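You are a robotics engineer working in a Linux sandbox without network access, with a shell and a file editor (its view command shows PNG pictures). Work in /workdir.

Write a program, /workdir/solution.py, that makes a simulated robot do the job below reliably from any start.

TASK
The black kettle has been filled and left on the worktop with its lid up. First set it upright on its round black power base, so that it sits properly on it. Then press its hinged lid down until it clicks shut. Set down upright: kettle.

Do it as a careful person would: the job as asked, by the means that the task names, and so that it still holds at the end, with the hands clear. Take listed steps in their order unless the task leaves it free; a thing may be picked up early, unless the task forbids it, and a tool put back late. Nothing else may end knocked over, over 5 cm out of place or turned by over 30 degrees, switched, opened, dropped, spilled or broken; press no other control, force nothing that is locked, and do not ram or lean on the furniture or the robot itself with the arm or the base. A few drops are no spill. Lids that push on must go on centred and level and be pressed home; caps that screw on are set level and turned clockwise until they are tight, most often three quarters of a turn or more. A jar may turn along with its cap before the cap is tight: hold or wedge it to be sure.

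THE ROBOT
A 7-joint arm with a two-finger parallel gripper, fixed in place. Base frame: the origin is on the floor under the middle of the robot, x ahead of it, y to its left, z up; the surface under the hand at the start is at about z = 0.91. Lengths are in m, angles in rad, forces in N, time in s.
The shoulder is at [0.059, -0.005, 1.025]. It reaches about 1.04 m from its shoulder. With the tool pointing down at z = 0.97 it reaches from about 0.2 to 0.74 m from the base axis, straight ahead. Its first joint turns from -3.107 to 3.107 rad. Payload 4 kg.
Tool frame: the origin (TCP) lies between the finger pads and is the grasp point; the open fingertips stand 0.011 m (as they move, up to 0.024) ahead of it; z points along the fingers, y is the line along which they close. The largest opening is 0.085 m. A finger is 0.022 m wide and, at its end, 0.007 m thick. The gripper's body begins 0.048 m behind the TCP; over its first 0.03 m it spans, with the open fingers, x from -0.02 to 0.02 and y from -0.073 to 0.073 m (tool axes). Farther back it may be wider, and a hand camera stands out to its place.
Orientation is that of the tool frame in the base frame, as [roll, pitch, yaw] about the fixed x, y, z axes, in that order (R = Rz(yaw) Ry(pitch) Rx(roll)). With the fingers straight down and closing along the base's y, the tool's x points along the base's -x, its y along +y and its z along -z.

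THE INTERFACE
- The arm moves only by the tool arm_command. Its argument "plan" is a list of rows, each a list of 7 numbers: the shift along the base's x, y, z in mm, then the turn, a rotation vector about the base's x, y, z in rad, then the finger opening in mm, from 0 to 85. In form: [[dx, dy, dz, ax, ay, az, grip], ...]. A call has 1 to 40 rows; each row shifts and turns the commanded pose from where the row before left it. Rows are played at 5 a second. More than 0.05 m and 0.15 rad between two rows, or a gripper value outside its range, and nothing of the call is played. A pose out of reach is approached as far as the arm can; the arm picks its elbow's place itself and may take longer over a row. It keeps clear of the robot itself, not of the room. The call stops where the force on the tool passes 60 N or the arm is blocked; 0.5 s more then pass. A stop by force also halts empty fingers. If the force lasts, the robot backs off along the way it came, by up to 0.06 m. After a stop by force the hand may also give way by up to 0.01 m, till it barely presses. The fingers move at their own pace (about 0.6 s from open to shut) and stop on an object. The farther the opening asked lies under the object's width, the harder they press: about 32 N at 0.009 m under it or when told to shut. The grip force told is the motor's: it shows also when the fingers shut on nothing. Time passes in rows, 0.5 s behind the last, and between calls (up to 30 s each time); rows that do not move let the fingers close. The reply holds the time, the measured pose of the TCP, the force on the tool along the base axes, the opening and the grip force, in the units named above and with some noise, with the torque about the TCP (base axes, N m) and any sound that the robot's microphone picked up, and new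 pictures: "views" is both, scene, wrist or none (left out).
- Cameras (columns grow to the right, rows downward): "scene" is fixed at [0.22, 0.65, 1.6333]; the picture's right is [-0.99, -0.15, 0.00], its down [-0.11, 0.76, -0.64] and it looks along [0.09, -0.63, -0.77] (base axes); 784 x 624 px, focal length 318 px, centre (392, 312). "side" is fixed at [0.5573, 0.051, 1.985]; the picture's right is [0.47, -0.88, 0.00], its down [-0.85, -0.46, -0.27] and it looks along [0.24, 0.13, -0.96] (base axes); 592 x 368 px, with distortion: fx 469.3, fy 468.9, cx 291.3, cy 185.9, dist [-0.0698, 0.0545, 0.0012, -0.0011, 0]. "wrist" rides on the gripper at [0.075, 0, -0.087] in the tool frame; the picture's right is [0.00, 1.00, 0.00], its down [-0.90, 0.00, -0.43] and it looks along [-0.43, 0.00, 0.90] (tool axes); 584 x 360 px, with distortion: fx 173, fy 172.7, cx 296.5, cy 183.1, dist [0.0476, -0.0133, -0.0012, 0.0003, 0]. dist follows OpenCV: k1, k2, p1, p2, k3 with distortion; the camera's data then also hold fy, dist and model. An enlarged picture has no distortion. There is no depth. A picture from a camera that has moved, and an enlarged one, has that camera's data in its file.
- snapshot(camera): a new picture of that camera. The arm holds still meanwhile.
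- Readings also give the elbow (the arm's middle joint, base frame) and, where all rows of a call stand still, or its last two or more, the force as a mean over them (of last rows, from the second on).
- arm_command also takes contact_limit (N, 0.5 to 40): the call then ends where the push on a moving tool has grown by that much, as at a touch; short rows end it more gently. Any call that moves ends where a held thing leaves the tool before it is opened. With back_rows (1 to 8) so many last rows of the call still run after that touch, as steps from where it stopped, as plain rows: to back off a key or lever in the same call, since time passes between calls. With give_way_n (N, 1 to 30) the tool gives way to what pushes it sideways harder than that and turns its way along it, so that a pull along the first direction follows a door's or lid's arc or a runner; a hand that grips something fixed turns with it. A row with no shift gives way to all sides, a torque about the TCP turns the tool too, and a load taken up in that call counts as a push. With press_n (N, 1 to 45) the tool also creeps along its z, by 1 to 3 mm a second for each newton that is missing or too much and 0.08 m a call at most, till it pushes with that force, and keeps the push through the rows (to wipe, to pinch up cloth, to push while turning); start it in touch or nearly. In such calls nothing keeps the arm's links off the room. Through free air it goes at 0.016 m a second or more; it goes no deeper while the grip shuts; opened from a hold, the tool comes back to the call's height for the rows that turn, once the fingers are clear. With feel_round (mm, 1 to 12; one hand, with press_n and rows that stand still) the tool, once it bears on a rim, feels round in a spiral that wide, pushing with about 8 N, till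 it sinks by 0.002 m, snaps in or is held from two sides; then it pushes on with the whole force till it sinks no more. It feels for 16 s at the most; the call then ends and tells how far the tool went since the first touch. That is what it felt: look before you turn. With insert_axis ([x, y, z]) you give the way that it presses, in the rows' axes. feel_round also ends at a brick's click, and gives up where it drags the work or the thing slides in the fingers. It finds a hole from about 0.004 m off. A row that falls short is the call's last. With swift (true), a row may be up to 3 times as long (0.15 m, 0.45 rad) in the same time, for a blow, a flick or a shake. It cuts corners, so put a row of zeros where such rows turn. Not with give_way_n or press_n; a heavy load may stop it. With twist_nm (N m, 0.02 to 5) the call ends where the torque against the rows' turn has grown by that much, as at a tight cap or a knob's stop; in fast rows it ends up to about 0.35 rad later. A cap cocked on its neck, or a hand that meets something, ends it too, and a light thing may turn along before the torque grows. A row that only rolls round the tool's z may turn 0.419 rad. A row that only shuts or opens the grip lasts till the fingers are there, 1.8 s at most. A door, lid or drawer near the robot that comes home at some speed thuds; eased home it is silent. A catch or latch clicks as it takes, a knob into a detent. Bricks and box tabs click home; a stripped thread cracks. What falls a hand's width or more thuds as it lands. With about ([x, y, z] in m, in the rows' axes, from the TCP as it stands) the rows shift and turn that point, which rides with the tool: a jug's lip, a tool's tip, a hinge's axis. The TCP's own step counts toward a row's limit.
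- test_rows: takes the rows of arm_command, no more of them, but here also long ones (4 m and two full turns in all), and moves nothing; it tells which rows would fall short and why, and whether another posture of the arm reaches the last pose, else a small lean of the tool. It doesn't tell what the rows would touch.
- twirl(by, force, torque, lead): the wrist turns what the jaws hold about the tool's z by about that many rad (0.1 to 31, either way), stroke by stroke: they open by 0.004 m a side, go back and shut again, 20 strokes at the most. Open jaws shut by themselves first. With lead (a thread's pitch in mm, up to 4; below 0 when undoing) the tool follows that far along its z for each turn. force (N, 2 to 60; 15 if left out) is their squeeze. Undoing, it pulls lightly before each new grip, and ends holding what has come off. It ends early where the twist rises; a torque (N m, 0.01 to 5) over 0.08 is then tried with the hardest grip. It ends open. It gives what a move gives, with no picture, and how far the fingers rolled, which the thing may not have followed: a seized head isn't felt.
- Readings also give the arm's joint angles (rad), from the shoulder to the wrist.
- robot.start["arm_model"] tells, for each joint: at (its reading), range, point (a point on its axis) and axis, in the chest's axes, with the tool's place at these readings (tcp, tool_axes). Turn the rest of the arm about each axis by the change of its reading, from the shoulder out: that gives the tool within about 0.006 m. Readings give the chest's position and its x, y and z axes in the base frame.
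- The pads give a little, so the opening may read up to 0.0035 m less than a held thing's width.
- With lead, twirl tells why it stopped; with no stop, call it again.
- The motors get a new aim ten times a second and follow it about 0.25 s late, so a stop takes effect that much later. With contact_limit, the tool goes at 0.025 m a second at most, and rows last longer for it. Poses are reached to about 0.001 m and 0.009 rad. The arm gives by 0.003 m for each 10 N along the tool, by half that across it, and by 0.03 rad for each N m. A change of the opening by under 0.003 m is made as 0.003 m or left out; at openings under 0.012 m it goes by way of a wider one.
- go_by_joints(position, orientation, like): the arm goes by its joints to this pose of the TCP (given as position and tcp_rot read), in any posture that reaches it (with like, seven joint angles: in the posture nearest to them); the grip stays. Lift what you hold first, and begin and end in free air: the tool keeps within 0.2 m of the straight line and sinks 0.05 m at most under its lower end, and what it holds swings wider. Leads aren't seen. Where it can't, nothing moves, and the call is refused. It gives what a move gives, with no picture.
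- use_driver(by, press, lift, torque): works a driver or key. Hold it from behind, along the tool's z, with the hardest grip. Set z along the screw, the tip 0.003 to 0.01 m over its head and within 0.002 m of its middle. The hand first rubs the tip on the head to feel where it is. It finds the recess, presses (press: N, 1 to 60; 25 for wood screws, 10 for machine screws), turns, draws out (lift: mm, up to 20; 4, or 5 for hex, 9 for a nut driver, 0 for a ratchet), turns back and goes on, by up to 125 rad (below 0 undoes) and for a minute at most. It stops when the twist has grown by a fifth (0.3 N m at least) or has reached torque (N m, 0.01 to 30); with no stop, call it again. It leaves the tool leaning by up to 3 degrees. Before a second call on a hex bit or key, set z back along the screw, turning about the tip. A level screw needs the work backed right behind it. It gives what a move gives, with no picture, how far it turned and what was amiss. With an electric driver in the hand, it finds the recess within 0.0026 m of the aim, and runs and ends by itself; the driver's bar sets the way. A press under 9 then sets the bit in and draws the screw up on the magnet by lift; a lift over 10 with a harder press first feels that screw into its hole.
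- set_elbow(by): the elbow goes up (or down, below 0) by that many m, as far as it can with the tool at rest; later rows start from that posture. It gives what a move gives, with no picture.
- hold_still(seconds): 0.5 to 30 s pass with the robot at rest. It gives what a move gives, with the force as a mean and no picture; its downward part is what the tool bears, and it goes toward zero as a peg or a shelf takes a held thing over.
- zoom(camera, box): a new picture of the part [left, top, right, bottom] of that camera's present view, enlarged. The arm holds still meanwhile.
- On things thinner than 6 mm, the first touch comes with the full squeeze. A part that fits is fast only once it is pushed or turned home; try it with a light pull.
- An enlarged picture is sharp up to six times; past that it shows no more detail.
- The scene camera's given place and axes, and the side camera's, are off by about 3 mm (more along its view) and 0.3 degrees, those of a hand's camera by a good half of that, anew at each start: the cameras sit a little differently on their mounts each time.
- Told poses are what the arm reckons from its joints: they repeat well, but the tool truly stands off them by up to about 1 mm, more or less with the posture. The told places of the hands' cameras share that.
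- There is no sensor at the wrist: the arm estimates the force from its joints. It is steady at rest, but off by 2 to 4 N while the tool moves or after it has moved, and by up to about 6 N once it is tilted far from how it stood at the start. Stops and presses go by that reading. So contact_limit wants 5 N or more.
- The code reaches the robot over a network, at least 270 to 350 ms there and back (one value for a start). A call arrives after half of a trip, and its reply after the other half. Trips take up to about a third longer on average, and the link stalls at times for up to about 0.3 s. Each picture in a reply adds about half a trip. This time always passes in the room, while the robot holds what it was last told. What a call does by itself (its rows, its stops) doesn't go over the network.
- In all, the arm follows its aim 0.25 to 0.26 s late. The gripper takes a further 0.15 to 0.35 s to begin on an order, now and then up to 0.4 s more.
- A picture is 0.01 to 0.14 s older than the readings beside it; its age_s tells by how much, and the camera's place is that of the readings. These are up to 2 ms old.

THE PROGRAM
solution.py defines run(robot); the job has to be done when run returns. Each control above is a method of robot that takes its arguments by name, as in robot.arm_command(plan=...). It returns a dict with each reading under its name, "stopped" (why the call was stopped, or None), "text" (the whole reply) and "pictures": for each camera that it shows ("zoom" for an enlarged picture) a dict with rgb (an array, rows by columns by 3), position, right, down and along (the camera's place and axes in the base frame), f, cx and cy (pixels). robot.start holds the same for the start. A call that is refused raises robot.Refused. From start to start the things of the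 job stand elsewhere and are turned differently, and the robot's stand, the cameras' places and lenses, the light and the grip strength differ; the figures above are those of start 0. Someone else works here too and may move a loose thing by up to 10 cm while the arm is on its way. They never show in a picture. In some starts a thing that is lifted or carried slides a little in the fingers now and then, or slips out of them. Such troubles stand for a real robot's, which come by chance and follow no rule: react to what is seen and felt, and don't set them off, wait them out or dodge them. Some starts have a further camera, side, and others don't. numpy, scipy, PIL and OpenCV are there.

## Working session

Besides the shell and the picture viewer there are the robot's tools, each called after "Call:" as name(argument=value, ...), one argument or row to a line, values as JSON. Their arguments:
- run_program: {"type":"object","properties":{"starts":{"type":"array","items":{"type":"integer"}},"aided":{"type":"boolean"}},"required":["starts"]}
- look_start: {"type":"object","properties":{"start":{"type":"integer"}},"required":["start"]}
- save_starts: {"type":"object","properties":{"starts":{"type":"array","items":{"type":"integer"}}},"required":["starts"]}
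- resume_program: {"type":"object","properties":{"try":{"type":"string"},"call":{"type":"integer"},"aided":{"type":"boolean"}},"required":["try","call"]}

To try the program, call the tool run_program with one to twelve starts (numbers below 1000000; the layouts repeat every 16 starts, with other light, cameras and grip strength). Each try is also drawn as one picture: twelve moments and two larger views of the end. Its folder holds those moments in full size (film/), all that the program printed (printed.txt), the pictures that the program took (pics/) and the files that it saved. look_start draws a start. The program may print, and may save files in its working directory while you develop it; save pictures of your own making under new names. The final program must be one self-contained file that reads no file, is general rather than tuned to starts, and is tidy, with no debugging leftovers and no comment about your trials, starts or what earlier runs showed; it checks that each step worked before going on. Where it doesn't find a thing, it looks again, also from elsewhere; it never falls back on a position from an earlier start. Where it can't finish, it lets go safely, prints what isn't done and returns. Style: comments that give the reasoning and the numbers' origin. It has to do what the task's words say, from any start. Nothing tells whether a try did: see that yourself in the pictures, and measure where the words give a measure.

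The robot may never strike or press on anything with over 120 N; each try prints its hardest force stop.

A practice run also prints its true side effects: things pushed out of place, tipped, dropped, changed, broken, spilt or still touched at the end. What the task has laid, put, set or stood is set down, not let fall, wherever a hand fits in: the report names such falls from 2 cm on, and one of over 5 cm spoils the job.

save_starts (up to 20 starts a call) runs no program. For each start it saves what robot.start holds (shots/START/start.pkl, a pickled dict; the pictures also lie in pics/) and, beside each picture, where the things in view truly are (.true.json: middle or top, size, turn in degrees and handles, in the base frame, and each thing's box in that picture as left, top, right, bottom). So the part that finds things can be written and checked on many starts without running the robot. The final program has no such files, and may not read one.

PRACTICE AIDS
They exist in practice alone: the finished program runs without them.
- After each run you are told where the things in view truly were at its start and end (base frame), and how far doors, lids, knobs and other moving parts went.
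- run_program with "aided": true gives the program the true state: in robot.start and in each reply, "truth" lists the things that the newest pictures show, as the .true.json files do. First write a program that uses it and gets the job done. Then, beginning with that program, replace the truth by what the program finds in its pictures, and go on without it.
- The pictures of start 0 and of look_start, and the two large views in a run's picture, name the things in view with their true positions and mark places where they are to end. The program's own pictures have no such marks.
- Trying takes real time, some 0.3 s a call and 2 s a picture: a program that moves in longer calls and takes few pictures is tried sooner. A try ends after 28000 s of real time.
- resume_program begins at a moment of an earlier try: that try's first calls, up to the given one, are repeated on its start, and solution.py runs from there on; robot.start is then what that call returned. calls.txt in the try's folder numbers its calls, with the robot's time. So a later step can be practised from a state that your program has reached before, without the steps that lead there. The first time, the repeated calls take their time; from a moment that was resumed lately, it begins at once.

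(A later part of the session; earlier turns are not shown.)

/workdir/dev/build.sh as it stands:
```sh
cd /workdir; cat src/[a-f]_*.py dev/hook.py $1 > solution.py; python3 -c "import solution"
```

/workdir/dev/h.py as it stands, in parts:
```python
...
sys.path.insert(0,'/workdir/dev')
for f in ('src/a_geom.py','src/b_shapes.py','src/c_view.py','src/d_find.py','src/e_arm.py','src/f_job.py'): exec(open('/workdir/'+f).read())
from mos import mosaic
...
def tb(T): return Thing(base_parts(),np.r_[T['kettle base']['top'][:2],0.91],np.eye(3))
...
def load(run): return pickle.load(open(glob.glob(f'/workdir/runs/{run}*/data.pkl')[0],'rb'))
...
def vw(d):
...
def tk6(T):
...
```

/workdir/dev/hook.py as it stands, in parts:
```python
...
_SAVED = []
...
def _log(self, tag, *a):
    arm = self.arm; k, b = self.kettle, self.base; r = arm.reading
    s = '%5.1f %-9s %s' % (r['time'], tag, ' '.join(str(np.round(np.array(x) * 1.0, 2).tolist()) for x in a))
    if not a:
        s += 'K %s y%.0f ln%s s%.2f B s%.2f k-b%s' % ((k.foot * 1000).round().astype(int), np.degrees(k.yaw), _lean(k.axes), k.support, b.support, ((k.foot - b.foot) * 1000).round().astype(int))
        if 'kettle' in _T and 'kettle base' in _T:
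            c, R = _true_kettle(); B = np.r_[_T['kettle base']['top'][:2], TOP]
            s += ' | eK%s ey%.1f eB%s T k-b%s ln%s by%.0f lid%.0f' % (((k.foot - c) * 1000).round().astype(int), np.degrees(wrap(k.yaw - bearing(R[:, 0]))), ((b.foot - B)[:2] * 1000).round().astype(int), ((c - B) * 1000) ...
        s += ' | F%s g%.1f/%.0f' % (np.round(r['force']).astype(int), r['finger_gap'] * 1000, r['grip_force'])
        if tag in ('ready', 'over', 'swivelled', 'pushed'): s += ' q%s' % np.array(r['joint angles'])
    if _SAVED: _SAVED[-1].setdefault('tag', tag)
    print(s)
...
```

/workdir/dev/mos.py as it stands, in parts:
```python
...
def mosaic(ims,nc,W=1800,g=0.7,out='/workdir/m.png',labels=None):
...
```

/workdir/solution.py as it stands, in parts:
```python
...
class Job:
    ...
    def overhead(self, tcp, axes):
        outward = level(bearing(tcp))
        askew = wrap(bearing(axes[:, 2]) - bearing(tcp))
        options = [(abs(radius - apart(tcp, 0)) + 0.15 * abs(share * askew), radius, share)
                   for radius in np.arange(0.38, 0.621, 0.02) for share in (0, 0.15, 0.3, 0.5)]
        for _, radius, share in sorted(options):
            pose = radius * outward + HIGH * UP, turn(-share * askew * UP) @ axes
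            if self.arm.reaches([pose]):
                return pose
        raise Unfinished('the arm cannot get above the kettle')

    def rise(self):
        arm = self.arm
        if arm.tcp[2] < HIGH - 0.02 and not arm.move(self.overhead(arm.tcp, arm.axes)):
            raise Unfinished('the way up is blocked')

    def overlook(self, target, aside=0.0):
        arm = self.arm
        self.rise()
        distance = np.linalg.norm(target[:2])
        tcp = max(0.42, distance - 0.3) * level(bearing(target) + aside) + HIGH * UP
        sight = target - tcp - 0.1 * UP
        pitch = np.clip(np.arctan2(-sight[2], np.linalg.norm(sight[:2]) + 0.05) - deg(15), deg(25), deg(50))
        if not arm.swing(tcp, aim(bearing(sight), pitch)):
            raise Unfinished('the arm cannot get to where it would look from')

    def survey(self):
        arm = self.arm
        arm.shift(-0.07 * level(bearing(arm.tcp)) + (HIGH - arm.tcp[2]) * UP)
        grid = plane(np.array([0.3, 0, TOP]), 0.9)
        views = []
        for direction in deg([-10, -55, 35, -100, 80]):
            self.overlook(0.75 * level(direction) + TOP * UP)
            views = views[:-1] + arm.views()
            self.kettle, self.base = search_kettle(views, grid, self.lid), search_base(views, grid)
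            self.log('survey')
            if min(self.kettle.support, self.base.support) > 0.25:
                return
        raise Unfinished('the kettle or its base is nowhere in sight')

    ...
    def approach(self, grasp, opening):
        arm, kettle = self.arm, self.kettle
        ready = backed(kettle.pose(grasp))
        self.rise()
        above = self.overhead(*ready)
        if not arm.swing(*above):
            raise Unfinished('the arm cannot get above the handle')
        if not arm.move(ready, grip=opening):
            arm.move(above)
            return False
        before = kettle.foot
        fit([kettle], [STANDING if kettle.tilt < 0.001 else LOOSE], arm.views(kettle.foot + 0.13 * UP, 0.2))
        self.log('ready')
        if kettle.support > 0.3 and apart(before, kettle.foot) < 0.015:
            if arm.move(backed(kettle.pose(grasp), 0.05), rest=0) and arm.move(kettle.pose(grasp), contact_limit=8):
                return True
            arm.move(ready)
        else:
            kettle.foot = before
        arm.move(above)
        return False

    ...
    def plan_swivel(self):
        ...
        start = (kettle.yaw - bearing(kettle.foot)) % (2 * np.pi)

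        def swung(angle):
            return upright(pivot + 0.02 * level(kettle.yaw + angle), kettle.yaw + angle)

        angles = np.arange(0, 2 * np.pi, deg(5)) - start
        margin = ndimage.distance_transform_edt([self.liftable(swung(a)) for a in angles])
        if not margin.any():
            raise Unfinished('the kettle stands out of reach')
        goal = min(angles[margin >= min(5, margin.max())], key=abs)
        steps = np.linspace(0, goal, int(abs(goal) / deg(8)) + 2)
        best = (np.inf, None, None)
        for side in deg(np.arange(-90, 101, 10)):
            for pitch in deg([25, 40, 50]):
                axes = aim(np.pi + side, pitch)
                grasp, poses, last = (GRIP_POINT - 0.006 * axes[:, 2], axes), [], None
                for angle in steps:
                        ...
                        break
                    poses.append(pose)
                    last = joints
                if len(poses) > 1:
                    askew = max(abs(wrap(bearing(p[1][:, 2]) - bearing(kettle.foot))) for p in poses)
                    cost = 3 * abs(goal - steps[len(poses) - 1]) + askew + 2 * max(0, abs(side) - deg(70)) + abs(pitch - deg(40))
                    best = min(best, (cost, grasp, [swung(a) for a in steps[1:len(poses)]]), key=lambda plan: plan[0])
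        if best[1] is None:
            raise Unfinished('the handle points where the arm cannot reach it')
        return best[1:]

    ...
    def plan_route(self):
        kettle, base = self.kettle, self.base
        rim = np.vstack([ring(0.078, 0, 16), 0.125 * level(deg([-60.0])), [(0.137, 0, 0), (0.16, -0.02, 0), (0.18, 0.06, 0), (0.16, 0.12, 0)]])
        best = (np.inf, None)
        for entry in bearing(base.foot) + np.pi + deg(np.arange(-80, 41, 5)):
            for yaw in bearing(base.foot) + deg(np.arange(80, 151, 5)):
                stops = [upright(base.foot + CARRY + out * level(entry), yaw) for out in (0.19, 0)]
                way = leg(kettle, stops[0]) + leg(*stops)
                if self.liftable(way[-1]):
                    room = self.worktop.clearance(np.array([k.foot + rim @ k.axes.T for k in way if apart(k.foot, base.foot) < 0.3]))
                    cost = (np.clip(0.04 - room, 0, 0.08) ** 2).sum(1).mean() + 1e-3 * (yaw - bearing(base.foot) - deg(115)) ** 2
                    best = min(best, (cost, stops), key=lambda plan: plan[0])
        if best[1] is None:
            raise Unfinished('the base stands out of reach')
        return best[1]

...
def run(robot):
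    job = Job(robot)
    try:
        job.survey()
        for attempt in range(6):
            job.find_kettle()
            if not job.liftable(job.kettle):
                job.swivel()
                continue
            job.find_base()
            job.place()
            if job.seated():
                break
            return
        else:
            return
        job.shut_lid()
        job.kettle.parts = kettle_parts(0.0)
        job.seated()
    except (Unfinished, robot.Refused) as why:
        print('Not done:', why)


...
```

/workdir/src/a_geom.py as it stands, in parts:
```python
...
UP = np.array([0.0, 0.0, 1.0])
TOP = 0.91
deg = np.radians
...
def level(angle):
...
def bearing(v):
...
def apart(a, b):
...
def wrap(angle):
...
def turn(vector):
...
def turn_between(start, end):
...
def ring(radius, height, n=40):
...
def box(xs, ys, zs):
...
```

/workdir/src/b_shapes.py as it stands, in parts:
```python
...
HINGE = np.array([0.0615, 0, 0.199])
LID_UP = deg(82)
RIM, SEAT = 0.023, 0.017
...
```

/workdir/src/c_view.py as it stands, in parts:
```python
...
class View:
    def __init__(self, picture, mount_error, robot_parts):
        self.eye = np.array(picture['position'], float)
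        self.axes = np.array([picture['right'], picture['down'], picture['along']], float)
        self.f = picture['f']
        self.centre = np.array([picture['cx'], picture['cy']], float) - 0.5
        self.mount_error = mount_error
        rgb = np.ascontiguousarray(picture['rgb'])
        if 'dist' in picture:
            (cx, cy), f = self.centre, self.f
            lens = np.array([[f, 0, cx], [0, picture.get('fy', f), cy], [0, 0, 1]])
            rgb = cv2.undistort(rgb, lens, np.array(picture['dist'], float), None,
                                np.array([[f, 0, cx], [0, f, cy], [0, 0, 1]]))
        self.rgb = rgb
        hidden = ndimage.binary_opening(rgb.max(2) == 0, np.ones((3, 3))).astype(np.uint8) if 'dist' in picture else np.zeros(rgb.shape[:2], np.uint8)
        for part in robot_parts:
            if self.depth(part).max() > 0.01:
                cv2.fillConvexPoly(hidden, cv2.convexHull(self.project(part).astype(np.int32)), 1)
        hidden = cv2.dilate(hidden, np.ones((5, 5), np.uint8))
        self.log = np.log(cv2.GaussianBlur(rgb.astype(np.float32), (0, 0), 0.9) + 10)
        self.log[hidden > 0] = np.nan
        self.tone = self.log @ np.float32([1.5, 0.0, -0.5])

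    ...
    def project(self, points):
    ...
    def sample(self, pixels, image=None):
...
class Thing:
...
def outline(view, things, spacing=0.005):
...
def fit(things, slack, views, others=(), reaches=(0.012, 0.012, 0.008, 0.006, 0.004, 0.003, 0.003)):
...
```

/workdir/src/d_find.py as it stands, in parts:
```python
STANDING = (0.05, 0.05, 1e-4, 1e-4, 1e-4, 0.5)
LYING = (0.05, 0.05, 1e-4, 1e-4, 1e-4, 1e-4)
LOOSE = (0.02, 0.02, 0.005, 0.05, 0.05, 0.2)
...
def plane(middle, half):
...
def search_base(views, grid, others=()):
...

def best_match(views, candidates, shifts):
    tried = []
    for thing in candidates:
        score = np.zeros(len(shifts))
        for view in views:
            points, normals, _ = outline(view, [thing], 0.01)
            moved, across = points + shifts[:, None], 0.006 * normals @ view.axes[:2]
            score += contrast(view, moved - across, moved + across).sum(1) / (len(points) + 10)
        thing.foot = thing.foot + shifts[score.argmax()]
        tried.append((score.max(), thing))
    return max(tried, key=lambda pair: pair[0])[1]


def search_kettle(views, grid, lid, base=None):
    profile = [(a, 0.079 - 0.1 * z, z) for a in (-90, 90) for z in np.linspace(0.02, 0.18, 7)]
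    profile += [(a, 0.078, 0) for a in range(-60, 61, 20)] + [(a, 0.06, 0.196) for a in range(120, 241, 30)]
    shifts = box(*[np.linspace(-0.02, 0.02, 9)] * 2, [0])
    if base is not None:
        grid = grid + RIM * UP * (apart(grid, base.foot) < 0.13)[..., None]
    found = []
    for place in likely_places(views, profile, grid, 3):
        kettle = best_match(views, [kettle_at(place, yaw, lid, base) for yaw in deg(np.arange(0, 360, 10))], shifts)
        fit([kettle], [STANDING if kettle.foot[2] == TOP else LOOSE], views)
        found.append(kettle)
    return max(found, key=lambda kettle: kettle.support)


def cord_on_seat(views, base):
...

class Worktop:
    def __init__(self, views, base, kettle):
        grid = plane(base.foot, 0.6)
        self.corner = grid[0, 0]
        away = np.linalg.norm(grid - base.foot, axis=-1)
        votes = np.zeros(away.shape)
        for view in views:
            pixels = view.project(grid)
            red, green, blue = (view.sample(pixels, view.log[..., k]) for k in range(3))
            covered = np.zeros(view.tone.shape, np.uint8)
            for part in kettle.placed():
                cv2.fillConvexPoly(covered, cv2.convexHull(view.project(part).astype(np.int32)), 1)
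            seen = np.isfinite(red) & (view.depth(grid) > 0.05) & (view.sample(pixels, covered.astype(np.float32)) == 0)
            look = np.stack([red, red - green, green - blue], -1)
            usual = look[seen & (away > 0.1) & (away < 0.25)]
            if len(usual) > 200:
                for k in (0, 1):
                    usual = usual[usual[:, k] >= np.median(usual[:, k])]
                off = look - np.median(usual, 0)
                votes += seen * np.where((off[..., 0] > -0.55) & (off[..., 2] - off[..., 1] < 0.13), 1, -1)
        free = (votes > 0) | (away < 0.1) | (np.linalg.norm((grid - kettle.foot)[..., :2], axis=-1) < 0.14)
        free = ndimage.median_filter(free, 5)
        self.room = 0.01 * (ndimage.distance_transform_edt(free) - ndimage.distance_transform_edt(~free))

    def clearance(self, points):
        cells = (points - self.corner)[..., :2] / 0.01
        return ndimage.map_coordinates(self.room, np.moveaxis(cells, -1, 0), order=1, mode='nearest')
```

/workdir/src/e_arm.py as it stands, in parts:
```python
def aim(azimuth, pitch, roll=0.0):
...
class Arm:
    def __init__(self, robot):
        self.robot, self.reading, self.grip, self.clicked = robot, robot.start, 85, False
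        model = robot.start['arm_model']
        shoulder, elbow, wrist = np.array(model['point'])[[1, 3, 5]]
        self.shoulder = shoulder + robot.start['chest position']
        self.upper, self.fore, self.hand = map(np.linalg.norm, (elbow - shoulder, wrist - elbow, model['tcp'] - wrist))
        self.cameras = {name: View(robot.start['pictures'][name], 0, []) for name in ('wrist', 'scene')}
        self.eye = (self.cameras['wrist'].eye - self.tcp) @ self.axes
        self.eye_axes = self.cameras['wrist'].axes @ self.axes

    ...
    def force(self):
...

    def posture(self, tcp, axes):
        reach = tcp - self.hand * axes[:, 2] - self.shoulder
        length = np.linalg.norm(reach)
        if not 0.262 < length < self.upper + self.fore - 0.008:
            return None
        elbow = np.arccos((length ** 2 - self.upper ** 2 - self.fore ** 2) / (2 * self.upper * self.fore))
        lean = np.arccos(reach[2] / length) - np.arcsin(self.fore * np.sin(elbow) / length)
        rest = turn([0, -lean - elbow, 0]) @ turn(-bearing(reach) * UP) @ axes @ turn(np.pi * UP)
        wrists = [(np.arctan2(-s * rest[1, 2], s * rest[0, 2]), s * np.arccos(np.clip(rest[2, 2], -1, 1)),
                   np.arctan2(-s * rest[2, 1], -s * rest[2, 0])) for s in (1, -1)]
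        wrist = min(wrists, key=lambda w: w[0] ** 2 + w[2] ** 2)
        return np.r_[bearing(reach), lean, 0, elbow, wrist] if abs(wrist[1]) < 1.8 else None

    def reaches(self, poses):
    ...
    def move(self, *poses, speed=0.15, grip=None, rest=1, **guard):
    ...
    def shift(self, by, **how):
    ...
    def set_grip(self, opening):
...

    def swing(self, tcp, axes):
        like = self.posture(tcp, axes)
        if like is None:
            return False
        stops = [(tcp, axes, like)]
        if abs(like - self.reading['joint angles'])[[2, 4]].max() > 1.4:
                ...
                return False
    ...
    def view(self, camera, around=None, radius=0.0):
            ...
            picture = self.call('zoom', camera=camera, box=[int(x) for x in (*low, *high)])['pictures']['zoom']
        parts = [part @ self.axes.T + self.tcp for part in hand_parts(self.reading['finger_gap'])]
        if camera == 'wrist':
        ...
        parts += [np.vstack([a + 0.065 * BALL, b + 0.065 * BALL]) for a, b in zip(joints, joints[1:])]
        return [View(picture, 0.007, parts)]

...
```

View /workdir/m.png

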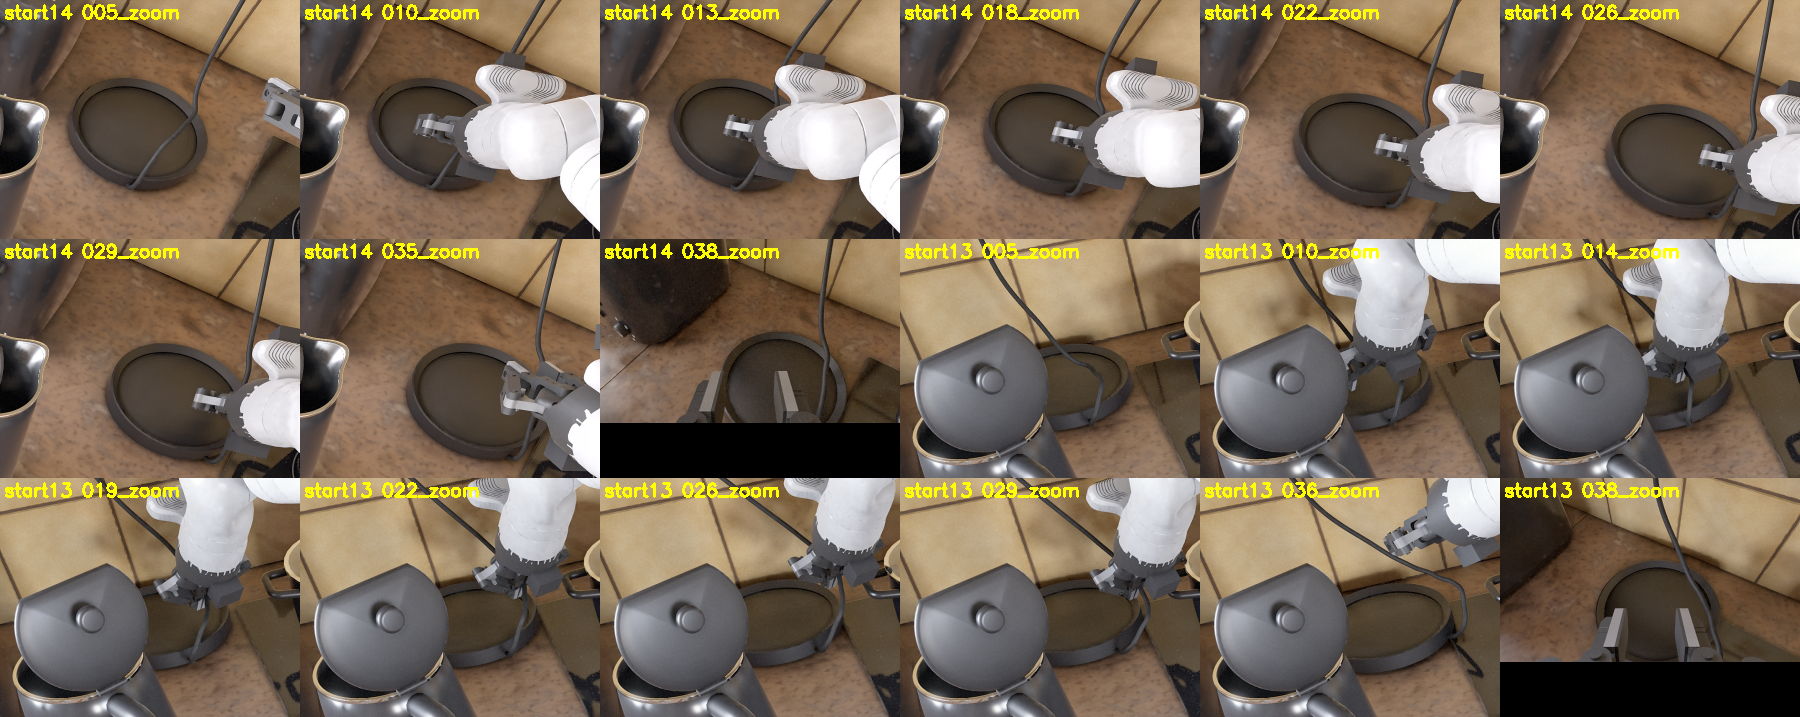

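```bash
cd /workdir && cp -r src src_old && python3 - <<'E'
import re
def sub(f,a,b,n=1):
    s=open(f).read(); assert s.count(a)>=1,(f,a); open(f,'w').write(s.replace(a,b) if n==0 else s.replace(a,b,n))
f='src/c_view.py'
sub(f,"np.float32([1.5, 0.0, -0.5])","np.float32([2.0, 0.0, -1.3])")
sub(f,"def best_match(views, candidates, shifts):","def best_match(views, candidates, shifts, width):")
sub(f,"""            points, normals, _ = outline(view, [thing], 0.01)
            moved, across = points + shifts[:, None], 0.006 * normals @ view.axes[:2]
""","""            points, normals, _ = outline(view, [thing], 1.7 * width)
            moved, across = points + shifts[:, None], width * normals @ view.axes[:2]
""")
sub(f,"for yaw in deg(np.arange(0, 360, 10))], shifts)","for yaw in deg(np.arange(0, 360, 10))], shifts, 0.006)")
f='src/e_arm.py'
sub(f,"def posture(self, tcp, axes):","def posture(self, tcp, axes, elbow_out=0.0):")
sub(f,"""        rest = turn([0, -lean - elbow, 0]) @ turn(-bearing(reach) * UP) @ axes @ turn(np.pi * UP)
""","""        upper = turn(elbow_out * reach / length) @ turn(bearing(reach) * UP) @ turn([0, lean, 0])
        shoulder = Rotation.from_matrix(upper).as_euler('ZYZ') * [1, 1, -1] if elbow_out else (bearing(reach), lean, 0)
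        rest = turn([0, -elbow, 0]) @ upper.T @ axes @ turn(np.pi * UP)
""")
sub(f,"np.r_[bearing(reach), lean, 0, elbow, wrist]","np.r_[shoulder, elbow, wrist]")
sub(f,"""    def swing(self, tcp, axes):
        like = self.posture(tcp, axes)
""","""    def swing(self, tcp, axes, elbow_out=0.0):
        like = self.posture(tcp, axes, elbow_out)
""")
sub(f,"""        self.eye = (self""","""        self.scene_skew, self.scene_error = np.zeros(2), 0.007
        self.eye = (self""")
sub(f,"""        return [View(picture, 0.007, parts)]""","""        view = View(picture, self.scene_error, parts)
        view.centre += view.f * self.scene_skew
        return [view]""")
E
cat > src/f_job.py <<'E'


HIGH = 1.28
CARRY = RIM + 0.012
SWEEP = RIM + 0.004
GRIP_POINT = np.array([0.1255, 0, 0.10])
LIFT = (GRIP_POINT + 0.003 * aim(deg(-90), deg(30))[:, 2], aim(deg(-90), deg(30), deg(-35)))
LIFT_ENTRY = (LIFT[0], aim(deg(-90), deg(30), deg(-15)))
PRESS_AXES = aim(deg(-90), deg(25))
PRESS = (np.array([-0.013, -0.002, 0.228]) + PRESS_AXES @ (0.011, 0, -0.024), PRESS_AXES)
HELD = (0.002, 0.002, 0.008, 0.02, 0.02, 0.15)
NUDGED = (0.008, 0.008, *LYING[2:])


class Unfinished(Exception):
    pass


def backed(pose, by=0.09):
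    return pose[0] - by * level(bearing(pose[1][:, 2])), pose[1]


def behind_lid(angle, off):
    axes = aim(deg(-90), deg(20))
    return HINGE + turn([0, angle, 0]) @ (-0.08, 0.025, off) - 0.024 * axes[:, 2], axes


def upright(place, yaw, height=0.0):
    return Thing([], np.r_[place[:2], TOP + height], turn(yaw * UP))


def leg(start, end, step=0.02):
    spin = ((end.yaw - bearing(end.foot)) % (2 * np.pi) - (start.yaw - bearing(start.foot)) % (2 * np.pi)
            + bearing(end.foot) - bearing(start.foot))
    count = int(max(apart(start.foot, end.foot), 0.15 * abs(spin)) / step) + 1
    return [upright(start.foot + s * (end.foot - start.foot), start.yaw + s * spin, end.foot[2] - TOP)
            for s in np.arange(1, count + 1) / count]


class Job:
    def __init__(self, robot):
        self.arm = Arm(robot)
        self.kettle = self.base = self.worktop = self.cord = self.hold = None
        self.lid, self.seated, self.latched = LID_UP, False, False

    def log(self, *a):
        pass

    def overhead(self, tcp, axes):
        outward = level(bearing(tcp))
        askew = wrap(bearing(axes[:, 2]) - bearing(tcp))
        options = [(abs(radius - apart(tcp, 0)) + 0.15 * abs(share * askew), radius, share)
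                   for radius in np.arange(0.38, 0.621, 0.02) for share in (0, 0.15, 0.3, 0.5)]
        for _, radius, share in sorted(options):
            pose = radius * outward + HIGH * UP, turn(-share * askew * UP) @ axes
            if self.arm.reaches([pose]):
                return pose
        raise Unfinished('the arm cannot get above the kettle')

    def rise(self):
        arm = self.arm
        if arm.tcp[2] < HIGH - 0.02 and not arm.move(self.overhead(arm.tcp, arm.axes)):
            raise Unfinished('the way up is blocked')

    def overlook(self, target, aside=0.0):
        self.rise()
        tcp = np.clip(apart(target, 0) - 0.3, 0.42, 0.62) * level(bearing(target) + aside) + HIGH * UP
        sight = target - tcp - 0.1 * UP
        pitch = np.clip(np.arctan2(-sight[2], apart(sight, 0) + 0.05) - deg(15), deg(25), deg(50))
        if not self.arm.swing(tcp, aim(bearing(sight), pitch)):
            raise Unfinished('the arm cannot get to where it would look from')

    def draw_in(self):
        arm = self.arm
        inward = 0.33 * level(bearing(arm.tcp))
        arm.move((inward + arm.tcp[2] * UP, arm.axes), (inward + HIGH * UP, arm.axes))

    def survey(self):
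        grid = plane(np.array([0.3, 0, TOP]), 0.9)
        views = []
        for direction in deg([-10, -55, 35, -100, 80]):
            self.overlook(0.75 * level(direction) + TOP * UP)
            views = views[:-1] + self.arm.views()
            self.kettle = search_kettle(views, grid, self.lid)
            self.base = search_base(views, grid, [self.kettle])
            self.log('survey')
            if min(self.kettle.support, self.base.support) > 0.25:
                return
        raise Unfinished('the kettle or its base is nowhere in sight')

    def find_kettle(self):
        middle = self.kettle.foot + 0.13 * UP
        for aside in (0, 0.35, -0.35):
            self.overlook(middle, aside)
            views = self.arm.views(middle, 0.3)
            for lid in (LID_UP, 0.0):
                kettle = search_kettle(views, plane(np.r_[middle[:2], TOP], 0.15), lid, self.base)
                self.log('find', lid, kettle.support, kettle.top_support)
                if kettle.top_support > 0.2:
                    break
            if kettle.support > 0.35:
                self.kettle, self.lid = kettle, lid
                self.log('kettle')
                return True
        return False

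    def find_base(self):
        arm, kettle = self.arm, self.kettle
        for aside in (0, -0.3, 0.3):
            self.overlook(self.base.foot, aside)
            wide = arm.views()
            base = search_base(wide, plane(self.base.foot, 0.15), [kettle])
            covered = apart(kettle.foot, base.foot) < 0.17
            if covered:
                fit([kettle, base], [LOOSE, LYING], arm.views((kettle.foot + base.foot) / 2 + 0.12 * UP, 0.24))
            else:
                views = arm.views(base.foot, 0.14)
                fit([base], [LYING], views, [kettle])
            if base.support > 0.3:
                self.base, self.worktop = base, Worktop(wide + wide[:1], base, kettle)
                self.cord = None if covered else cord_on_seat(views[0], base)
                self.seated = apart(kettle.foot, base.foot) < 0.011 and kettle.tilt < deg(1.5)
                self.log('base')
                return True
            self.log('no base', base.support)
        return False

    def look(self):
        if not (self.kettle and self.find_kettle() and self.find_base()):
            self.survey()
            if not (self.find_kettle() and self.find_base()):
                raise Unfinished('the kettle or its base cannot be made out')

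    def liftable(self, kettle):
        grasp = kettle.pose(LIFT)
        return self.arm.reaches([grasp, backed(grasp)])

    def approach(self, grasp, opening, elbow_out=0.0):
        arm, kettle = self.arm, self.kettle
        ready = backed(kettle.pose(grasp))
        self.rise()
        above = self.overhead(*ready)
        if not (arm.swing(*above, elbow_out) or arm.swing(*above)):
            raise Unfinished('the arm cannot get above the handle')
        if not arm.move(ready, grip=opening):
            arm.move(above)
            return False
        before = kettle.foot
        skews = fit([kettle], [STANDING if kettle.tilt < 0.001 else LOOSE], arm.views(kettle.foot + 0.13 * UP, 0.2))
        self.log('ready')
        if kettle.support > 0.3 and apart(before, kettle.foot) < 0.015:
            arm.scene_skew, arm.scene_error = arm.scene_skew + skews[-1], 0.002
            if arm.move(backed(kettle.pose(grasp), 0.05), rest=0) and arm.move(kettle.pose(grasp), contact_limit=8):
                return True
            arm.move(ready)
        else:
            kettle.foot = before
        arm.move(above)
        return False

    def withdraw(self):
        arm = self.arm
        arm.move(backed((arm.tcp, arm.axes)), speed=0.06)
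        self.rise()

    def plan_swivel(self):
        kettle = self.kettle
        pivot = kettle.foot - 0.02 * level(kettle.yaw)
        start = (kettle.yaw - bearing(kettle.foot)) % (2 * np.pi)

        def swung(angle):
            return upright(pivot + 0.02 * level(kettle.yaw + angle), kettle.yaw + angle, kettle.foot[2] - TOP)

        angles = np.arange(0, 2 * np.pi, deg(5)) - start
        margin = ndimage.distance_transform_edt([self.liftable(swung(a)) for a in angles])
        if not margin.any():
            raise Unfinished('the kettle stands out of reach')
        goal = min(angles[margin >= min(5, margin.max())], key=abs)
        steps = np.linspace(0, goal, int(abs(goal) / deg(8)) + 2)
        best = (np.inf, None, None)
        for side in deg(np.arange(-90, 101, 10)):
            for pitch in deg([25, 40, 50]):
                axes = aim(np.pi + side, pitch)
                grasp, poses, last = (GRIP_POINT - 0.006 * axes[:, 2], axes), [], None
                for angle in steps:
                    pose = swung(angle).pose(grasp)
                    joints = self.arm.posture(*pose)
                    if joints is None or not self.arm.reaches([backed(pose)]) or last is not None and abs(joints - last).max() > 0.6:
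                        break
                    poses.append(pose)
                    last = joints
                if len(poses) > 1:
                    askew = max(abs(wrap(bearing(p[1][:, 2]) - bearing(kettle.foot))) for p in poses)
                    cost = 3 * abs(goal - steps[len(poses) - 1]) + askew + 2 * max(0, abs(side) - deg(70)) + abs(pitch - deg(40))
                    best = min(best, (cost, grasp, [swung(a) for a in steps[1:len(poses)]]), key=lambda plan: plan[0])
        if best[1] is None:
            raise Unfinished('the handle points where the arm cannot reach it')
        return best[1:]

    def swivel(self):
        arm, kettle = self.arm, self.kettle
        grasp, way = self.plan_swivel()
        self.log('swivel', np.degrees(wrap(way[-1].yaw - kettle.yaw)), np.degrees(wrap(bearing(grasp[1][:, 2]) - np.pi)), np.degrees(np.arcsin(-grasp[1][2, 2])))
        planned = kettle.foot
        if not self.approach(grasp, 42):
            return
        arm.set_grip(0)
        if 0.017 < arm.reading['finger_gap'] < 0.028:
            arm.move(*[(tcp + kettle.foot - planned, axes) for tcp, axes in (k.pose(grasp) for k in way)], speed=0.1)
            kettle.foot, kettle.axes = way[-1].foot, way[-1].axes
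        self.log('swivelled')
        arm.set_grip(42)
        self.withdraw()

    def plan_route(self):
        base = self.base
        outward = bearing(base.foot)
        extent = np.vstack([ring(0.078, 0, 16), 0.125 * level(deg([-60.0])), [(0.137, 0, 0), (0.16, -0.02, 0), (0.18, 0.06, 0), (0.16, 0.12, 0)]])
        height = CARRY if self.cord is None else SWEEP
        best = (np.inf, None)
        for yaw in outward + deg(np.arange(80, 151, 5)):
            goal = upright(base.foot, yaw, height)
            if not (self.liftable(goal) and self.arm.reaches([goal.pose(behind_lid(LID_UP, 0.045)), goal.pose(PRESS)])):
                continue
            for entry in outward + np.pi + deg(np.arange(-90, 41, 10)):
                for bend in deg([0, -25, 25, -50, 50]):
                    via = upright(base.foot + 0.06 * level(entry + bend), yaw, height)
                    gate = upright(via.foot + 0.15 * level(entry), yaw, CARRY)
                    way = leg(self.kettle, gate, 0.04)[-3:] + leg(gate, via, 0.04) + leg(via, goal, 0.04)
                    room = self.worktop.clearance(np.array([k.foot + extent @ k.axes.T for k in way]))
                    cost = (np.clip(0.04 - room, 0, 0.08) ** 2).sum(1).mean() + 1e-3 * (yaw - outward - deg(115)) ** 2 + 1e-4 * bend ** 2
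                    if self.cord is not None:
                        aside = np.array([k.foot - self.cord[0] for k in way[-6:-2]]) @ self.cord[1]
                        cost += 2 * min((np.maximum(0.055 - side * aside, 0) ** 2).mean() for side in (-1, 1))
                    best = min(best, (cost, [gate, via, goal]), key=lambda plan: plan[0])
        if best[1] is None:
            raise Unfinished('the base stands out of reach')
        return best[1]

    @property
    def holding(self):
        return self.hold is not None and self.arm.reading['grip_force'] > 6 and self.arm.reading['finger_gap'] > 0.039

    def follow(self):
        kettle, arm = self.kettle, self.arm
        kettle.axes = arm.axes @ self.hold[1].T
        kettle.foot = arm.tcp - kettle.axes @ self.hold[0]

    def check_hold(self):
        kettle, base, arm = self.kettle, self.base, self.arm
        self.follow()
        if not self.holding:
            self.log('lost')
            return False
        views = arm.view('scene', (kettle.foot + base.foot) / 2 + 0.12 * UP, 0.2 + apart(kettle.foot, base.foot) / 3)
        arm.view('wrist', kettle.foot, 1.0)
        pinch = arm.tcp + arm.axes @ LIFT[1].T @ (GRIP_POINT - LIFT[0])
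        pivot = np.array([GRIP_POINT[0], 0, self.hold[0][2]])
        swung = [turn(angle * UP) @ kettle.axes for angle in deg(np.arange(-30, 31, 2))]
        guesses = [Thing(kettle.parts, pinch - axes @ pivot, axes) for axes in (kettle.axes, *swung)]
        guesses = guesses[0], best_match(views, guesses[1:], box([0], [0], np.arange(-0.03, 0.007, 0.003)), 0.003)
        for guess in guesses:
            guess.pivot = pivot
            fit([guess], [HELD], views, reaches=(0.006, 0.005, 0.004, 0.003, 0.003))
        seen = max(guesses, key=lambda guess: guess.support)
        if seen.support > 0.3:
            kettle.foot, kettle.axes = seen.foot, seen.axes
            self.hold = (arm.tcp - kettle.foot) @ kettle.axes, kettle.axes.T @ arm.axes
        kettle.support = seen.support
        nudged = Thing(base.parts, base.foot, base.axes)
        fit([nudged], [NUDGED], views, [kettle])
        if nudged.support > 0.3:
            base.foot = nudged.foot
        base.support = nudged.support
        self.log('hold')
        slid, swung = self.hold[0][2] - LIFT[0][2], np.linalg.norm(turn_between(LIFT[1], self.hold[1]))
        return seen.support > 0.15 and slid < 0.03 and swung < deg(35)

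    def carry(self, goal, hop, speed):
        way = leg(self.kettle, goal)
        for part in np.array_split(way, -(-len(way) // hop)):
            levelled = upright(self.kettle.foot, self.kettle.yaw, goal.foot[2] - TOP)
            self.arm.move(*[k.pose(self.hold) for k in (levelled, *part)], speed=speed, rest=3)
            if not self.check_hold():
                return False
        return True

    def place(self):
        arm, kettle, base = self.arm, self.kettle, self.base
        gate, via, goal = self.plan_route()
        self.log('route', *[np.r_[(k.foot - base.foot)[:2] * 1000, np.degrees(k.yaw)].astype(int) for k in (gate, via)], self.cord is not None)
        planned, askew = base.foot, apart(kettle.foot, base.foot) < 0.17
        if not self.approach(LIFT_ENTRY, 47, deg(55) * (apart(base.foot, 0) > 0.86)):
            return
        arm.move(kettle.pose(LIFT), grip=49, rest=3, speed=0.1)
        arm.set_grip(39)
        self.hold = LIFT
        arm.shift((TOP + CARRY + 0.002 - kettle.foot[2]) * UP, speed=0.02, rest=3)

        def shifted(stop):
            return upright(stop.foot + base.foot - planned, stop.yaw, stop.foot[2] - TOP)

        over = (self.check_hold() and self.carry(gate, 6, 0.06) and not askew
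                and self.carry(shifted(via), 2, 0.04) and self.carry(shifted(goal), 2, 0.04))
        for _ in range(2):
            if over and (apart(kettle.foot, base.foot) > 0.003 or kettle.tilt > deg(1)):
                over = self.carry(upright(base.foot, kettle.yaw, SWEEP), 2, 0.03)
        if not over and self.holding and apart(kettle.foot, base.foot) < 0.17:
            arm.move(*[k.pose(self.hold) for k in leg(kettle, upright(shifted(gate).foot, kettle.yaw, CARRY))], speed=0.04)
        self.put_down()

    def put_down(self):
        arm = self.arm
        if self.holding:
            arm.shift(-0.06 * UP, speed=0.01, contact_limit=9)
        self.follow()
        self.log('down')
        self.hold = None
        arm.set_grip(49)
        arm.move((arm.tcp, arm.axes @ LIFT[1].T @ LIFT_ENTRY[1]), speed=0.1, grip=47)
        self.withdraw()

    def shut_lid(self):
        arm, kettle = self.arm, self.kettle
        arm.clicked = False
        knob, axes = kettle.pose(PRESS)
        start = kettle.pose(behind_lid(LID_UP, 0.045)) if self.lid else (knob + 0.05 * UP, axes)
        arm.move(backed(start, 0.12), grip=0)
        arm.move(start, speed=0.1)
        if self.lid:
            arm.move(*[kettle.pose(behind_lid(deg(a), 0.022)) for a in (82, 70, 60, 50, 40, 30)], speed=0.03, contact_limit=10)
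        self.log('pushed')
        arm.move((knob + 0.015 * UP, axes), speed=0.05, rest=3)
        rest = arm.force[2]
        arm.shift(-0.03 * UP, speed=0.01, contact_limit=6)
        depth = 0.0
        while not arm.clicked and arm.force[2] - rest < 46 and arm.tcp[2] > knob[2] - 0.02 and depth < 0.07:
            arm.shift(-0.003 * UP, speed=0.01, rest=2)
            depth += 0.003
        self.log('pressed', arm.clicked, (arm.tcp[2] - knob[2]) * 1000, arm.force[2] - rest, depth * 1000)
        self.latched = arm.clicked
        arm.shift((depth + 0.03) * UP, speed=0.05)
        arm.move(backed((arm.tcp, arm.axes), 0.2))


def run(robot):
    job = Job(robot)
    try:
        job.draw_in()
        for _ in range(6):
            job.look()
            if not job.seated:
                job.place() if job.liftable(job.kettle) else job.swivel()
            elif job.lid or not job.latched:
                job.shut_lid()
            else:
                print('Done')
                return
        raise Unfinished('too many attempts')
    except (Unfinished, robot.Refused) as why:
        print('Not done:', why)
E
python3 - <<'E'
s=open('/workdir/src/d_find.py').read(); print(s[:300])
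s=open('/workdir/src/c_view.py').read(); print('cord_on_seat' in s, 'best_match' in s)
E
grep -n "def " src/c_view.py src/d_find.py
```

```text
STANDING = (0.05, 0.05, 1e-4, 1e-4, 1e-4, 0.5)
LYING = (0.05, 0.05, 1e-4, 1e-4, 1e-4, 1e-4)
LOOSE = (0.02, 0.02, 0.005, 0.05, 0.05, 0.2)


def kettle_at(foot, yaw, lid, base=None):
    away = 1.0 if base is None else apart(foot, base.foot)
    height, axes = 0.0, turn(yaw * UP)
    if away < 0.09:
False False
src/c_view.py:3:def hand_parts(gap):
src/c_view.py:23:    def __init__(self, picture, mount_error, robot_parts):
src/c_view.py:45:    def depth(self, points):
src/c_view.py:48:    def project(self, points):
src/c_view.py:52:    def sample(self, pixels, image=None):
src/c_view.py:60:    def __init__(self, parts, foot, axes):
src/c_view.py:65:    def placed(self):
src/c_view.py:69:    def yaw(self):
src/c_view.py:73:    def tilt(self):
src/c_view.py:76:    def pose(self, local):
src/c_view.py:80:def outline(view, things, spacing=0.005):
src/c_view.py:111:def find_edges(view, points, normals, reach):
src/c_view.py:126:def fit(things, slack, views, others=(), reaches=(0.012, 0.012, 0.008, 0.006, 0.004, 0.003, 0.003)):
src/d_find.py:8:def kettle_at(foot, yaw, lid, base=None):
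src/d_find.py:19:def contrast(view, inside, outside):
src/d_find.py:24:def plane(middle, half):
src/d_find.py:29:def likely_places(views, profile, grid, count):
src/d_find.py:43:def search_base(views, grid, others=()):
src/d_find.py:51:def best_match(views, candidates, shifts):
src/d_find.py:64:def search_kettle(views, grid, lid, base=None):
src/d_find.py:78:def cord_on_seat(views, base):
src/d_find.py:89:    def __init__(self, views, base, kettle):
src/d_find.py:112:    def clearance(self, points):Traceback (most recent call last):
  File "<stdin>", line 6, in <module>
  File "<stdin>", line 3, in sub
AssertionError: ('src/c_view.py', 'def best_match(views, candidates, shifts):')
```

```bash
cd /workdir && python3 - <<'E'
def sub(f,a,b,n=1):
    s=open(f).read(); assert s.count(a)>=1,(f,a); open(f,'w').write(s.replace(a,b) if n==0 else s.replace(a,b,n))
f='src/d_find.py'
sub(f,"def best_match(views, candidates, shifts):","def best_match(views, candidates, shifts, width):")
sub(f,"""            points, normals, _ = outline(view, [thing], 0.01)
            moved, across = points + shifts[:, None], 0.006 * normals @ view.axes[:2]
""","""            points, normals, _ = outline(view, [thing], 1.7 * width)
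            moved, across = points + shifts[:, None], width * normals @ view.axes[:2]
""")
sub(f,"for yaw in deg(np.arange(0, 360, 10))], shifts)","for yaw in deg(np.arange(0, 360, 10))], shifts, 0.006)")
s=open(f).read(); a=s.index('def cord_on_seat'); b=s.index('class Worktop')
s=s[:a]+'''def cord_on_seat(view, base):
    grid = plane(base.foot + SEAT * UP, 0.07, 0.001)
    edges = ndimage.gaussian_gradient_magnitude(view.sample(view.project(grid), view.log[..., 1]), 1.2)
    points = grid[(apart(grid, base.foot) < 0.06) & (edges > 0.04)]
    if len(points) < 300:
        return None
    near = points[apart(points, 0) <= np.median(apart(points, 0))]
    return near.mean(0), np.cross(UP, np.linalg.eigh(np.cov(points.T))[1][:, -1])


'''+s[b:]
open(f,'w').write(s)
sub(f,"""def plane(middle, half):
    span = np.arange(-half, half + 0.005, 0.01)""","""def plane(middle, half, step=0.01):
    span = np.arange(-half, half + step / 2, step)""")
f='src/e_arm.py'
sub(f,"def posture(self, tcp, axes):","def posture(self, tcp, axes, elbow_out=0.0):")
sub(f,"""        rest = turn([0, -lean - elbow, 0]) @ turn(-bearing(reach) * UP) @ axes @ turn(np.pi * UP)
""","""        upper = turn(elbow_out * reach / length) @ turn(bearing(reach) * UP) @ turn([0, lean, 0])
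        shoulder = Rotation.from_matrix(upper).as_euler('ZYZ') * [1, 1, -1] if elbow_out else (bearing(reach), lean, 0)
        rest = turn([0, -elbow, 0]) @ upper.T @ axes @ turn(np.pi * UP)
""")
sub(f,"np.r_[bearing(reach), lean, 0, elbow, wrist]","np.r_[shoulder, elbow, wrist]")
sub(f,"""    def swing(self, tcp, axes):
        like = self.posture(tcp, axes)
""","""    def swing(self, tcp, axes, elbow_out=0.0):
        like = self.posture(tcp, axes, elbow_out)
""")
sub(f,"""        self.eye = (self""","""        self.scene_skew, self.scene_error = np.zeros(2), 0.007
        self.eye = (self""")
sub(f,"""        return [View(picture, 0.007, parts)]""","""        view = View(picture, self.scene_error, parts)
        view.centre += view.f * self.scene_skew
        return [view]""")
f='dev/hook.py'
sub(f,"if tag in ('ready', 'over', 'swivelled', 'pushed'): s += ' q%s' % np.array(r['joint angles'])","if tag in ('ready', 'hold', 'swivelled', 'pushed'): s += ' q%s' % np.array(r['joint angles'])")
sub(f,"    if _SAVED: _SAVED[-1].setdefault('tag', tag)","    if _SAVED: _SAVED[-1].setdefault('tag', tag); _SAVED[-1].setdefault('skew', arm.scene_skew)")
E
cat > dev/p1.py <<'E'
exec(open('dev/h.py').read())
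class FR:
    def __init__(s,n): s.start=pickle.load(open(f'shots/{n}/start.pkl','rb'))
def show_route(job,stops):
    b=job.base.foot; sp=np.arange(-300,300,1.5)*0.001
    g=b+np.stack(np.meshgrid(-sp,-sp,[0.0],indexing='ij'),-1)[:,:,0]
    v=job.wide[0]; px=v.project(g).astype(np.float32); im=cv2.remap(v.rgb,px[...,0],px[...,1],cv2.INTER_LINEAR)[:,:,::-1].copy()
    room=job.worktop.clearance(g); im[abs(room)<0.002]=(0,0,255)
    P=lambda p:tuple(int(x) for x in (200-(p-b)[1::-1]*1000/1.5))
    last=job.kettle
    for k in stops:
        cv2.circle(im,P(k.foot),52,(0,255,0),1); cv2.line(im,P(last.foot),P(k.foot),(255,255,0),1); last=k
        cv2.circle(im,P(k.foot+0.115*level(k.yaw-deg(60))),6,(0,255,255),1); cv2.circle(im,P(k.foot+0.125*level(k.yaw)),6,(255,0,255),1)
    if job.cord is not None:
        t=np.cross(UP,job.cord[1]); cv2.line(im,P(job.cord[0]-0.05*t),P(job.cord[0]+0.05*t),(255,255,255),1)
    return im
if __name__=='__main__':
  ims=[];L=[]
  for run in sys.argv[1:]:
    D=load(run); n=int(run.split('start')[1]); job=Job(FR(n%16))
    i=[j for j,d in enumerate(D) if d.get('tag') in('cord','base')][0]
    job.kettle,job.base=tk6(D[i]['truth']),tb(D[i]['truth']); job.wide=[vw(D[i-3]),vw(D[i-2])]
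    job.worktop=Worktop(job.wide+job.wide[:1],job.base,job.kettle); job.cord=cord_on_seat(vw(D[i-1]),job.base)
    t=time.time(); st=job.plan_route(); print(run,[np.r_[(k.foot-job.base.foot)[:2]*1000,np.degrees(k.yaw)].astype(int).tolist() for k in st],job.cord is not None,'%.1fs'%(time.time()-t))
    ims.append(show_route(job,st)); L.append(run)
  mosaic(ims,4,W=1600,g=0.6,labels=L)
E
python3 dev/p1.py 020_start2 020_start13 020_start14 017_start8 017_start3 017_start10
```

```text
020_start2 [[-52, 199, 126], [3, 59, 126], [0, 0, 126]] True 0.3s
020_start13 [[-129, 160, 101], [-21, 56, 101], [0, 0, 101]] True 0.2s
020_start14 [[-70, 197, 129], [-20, 56, 129], [0, 0, 129]] True 0.3s
017_start8 [[-166, 128, 117], [-47, 36, 117], [0, 0, 117]] False 0.2s
017_start3 [[-146, 150, 124], [-41, 42, 124], [0, 0, 124]] False 0.3s
017_start10 [[-165, 129, 106], [-47, 36, 106], [0, 0, 106]] False 0.3s
```

View /workdir/m.png

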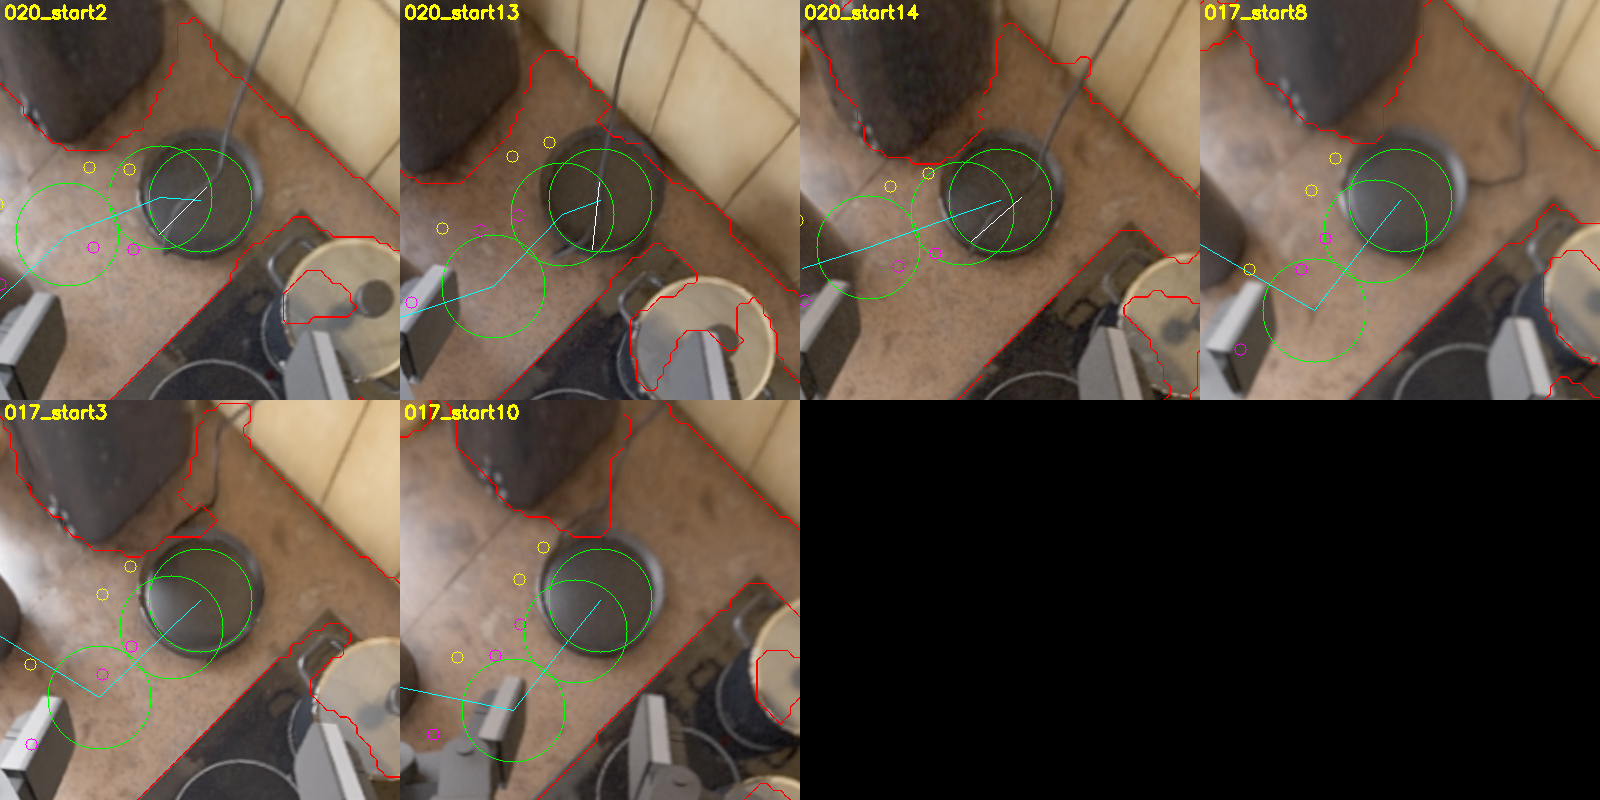

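```bash
cd /workdir && python3 - <<'E'
def sub(f,a,b,n=1):
    s=open(f).read(); assert s.count(a)>=1,(f,a); open(f,'w').write(s.replace(a,b) if n==0 else s.replace(a,b,n))
f='src/f_job.py'
sub(f,"leg(self.kettle, gate, 0.04)[-3:] +","leg(self.kettle, gate, 0.04) +")
sub(f,"(np.clip(0.04 - room, 0, 0.08) ** 2).sum(1).mean()","0.1 * (np.clip(0.04 - room, 0, 0.08) ** 2).sum()")
E
python3 dev/p1.py 020_start2 020_start13 020_start14 017_start8 017_start3 017_start10; sh dev/build.sh
```

```text
020_start2 [[-52, 199, 126], [3, 59, 126], [0, 0, 126]] True 0.3s
020_start13 [[-129, 160, 101], [-21, 56, 101], [0, 0, 101]] True 0.2s
020_start14 [[-70, 197, 129], [-20, 56, 129], [0, 0, 129]] True 0.3s
017_start8 [[-166, 128, 112], [-47, 36, 112], [0, 0, 112]] False 0.2s
017_start3 [[-146, 150, 124], [-41, 42, 124], [0, 0, 124]] False 0.3s
017_start10 [[-165, 129, 106], [-47, 36, 106], [0, 0, 106]] False 0.3s
```

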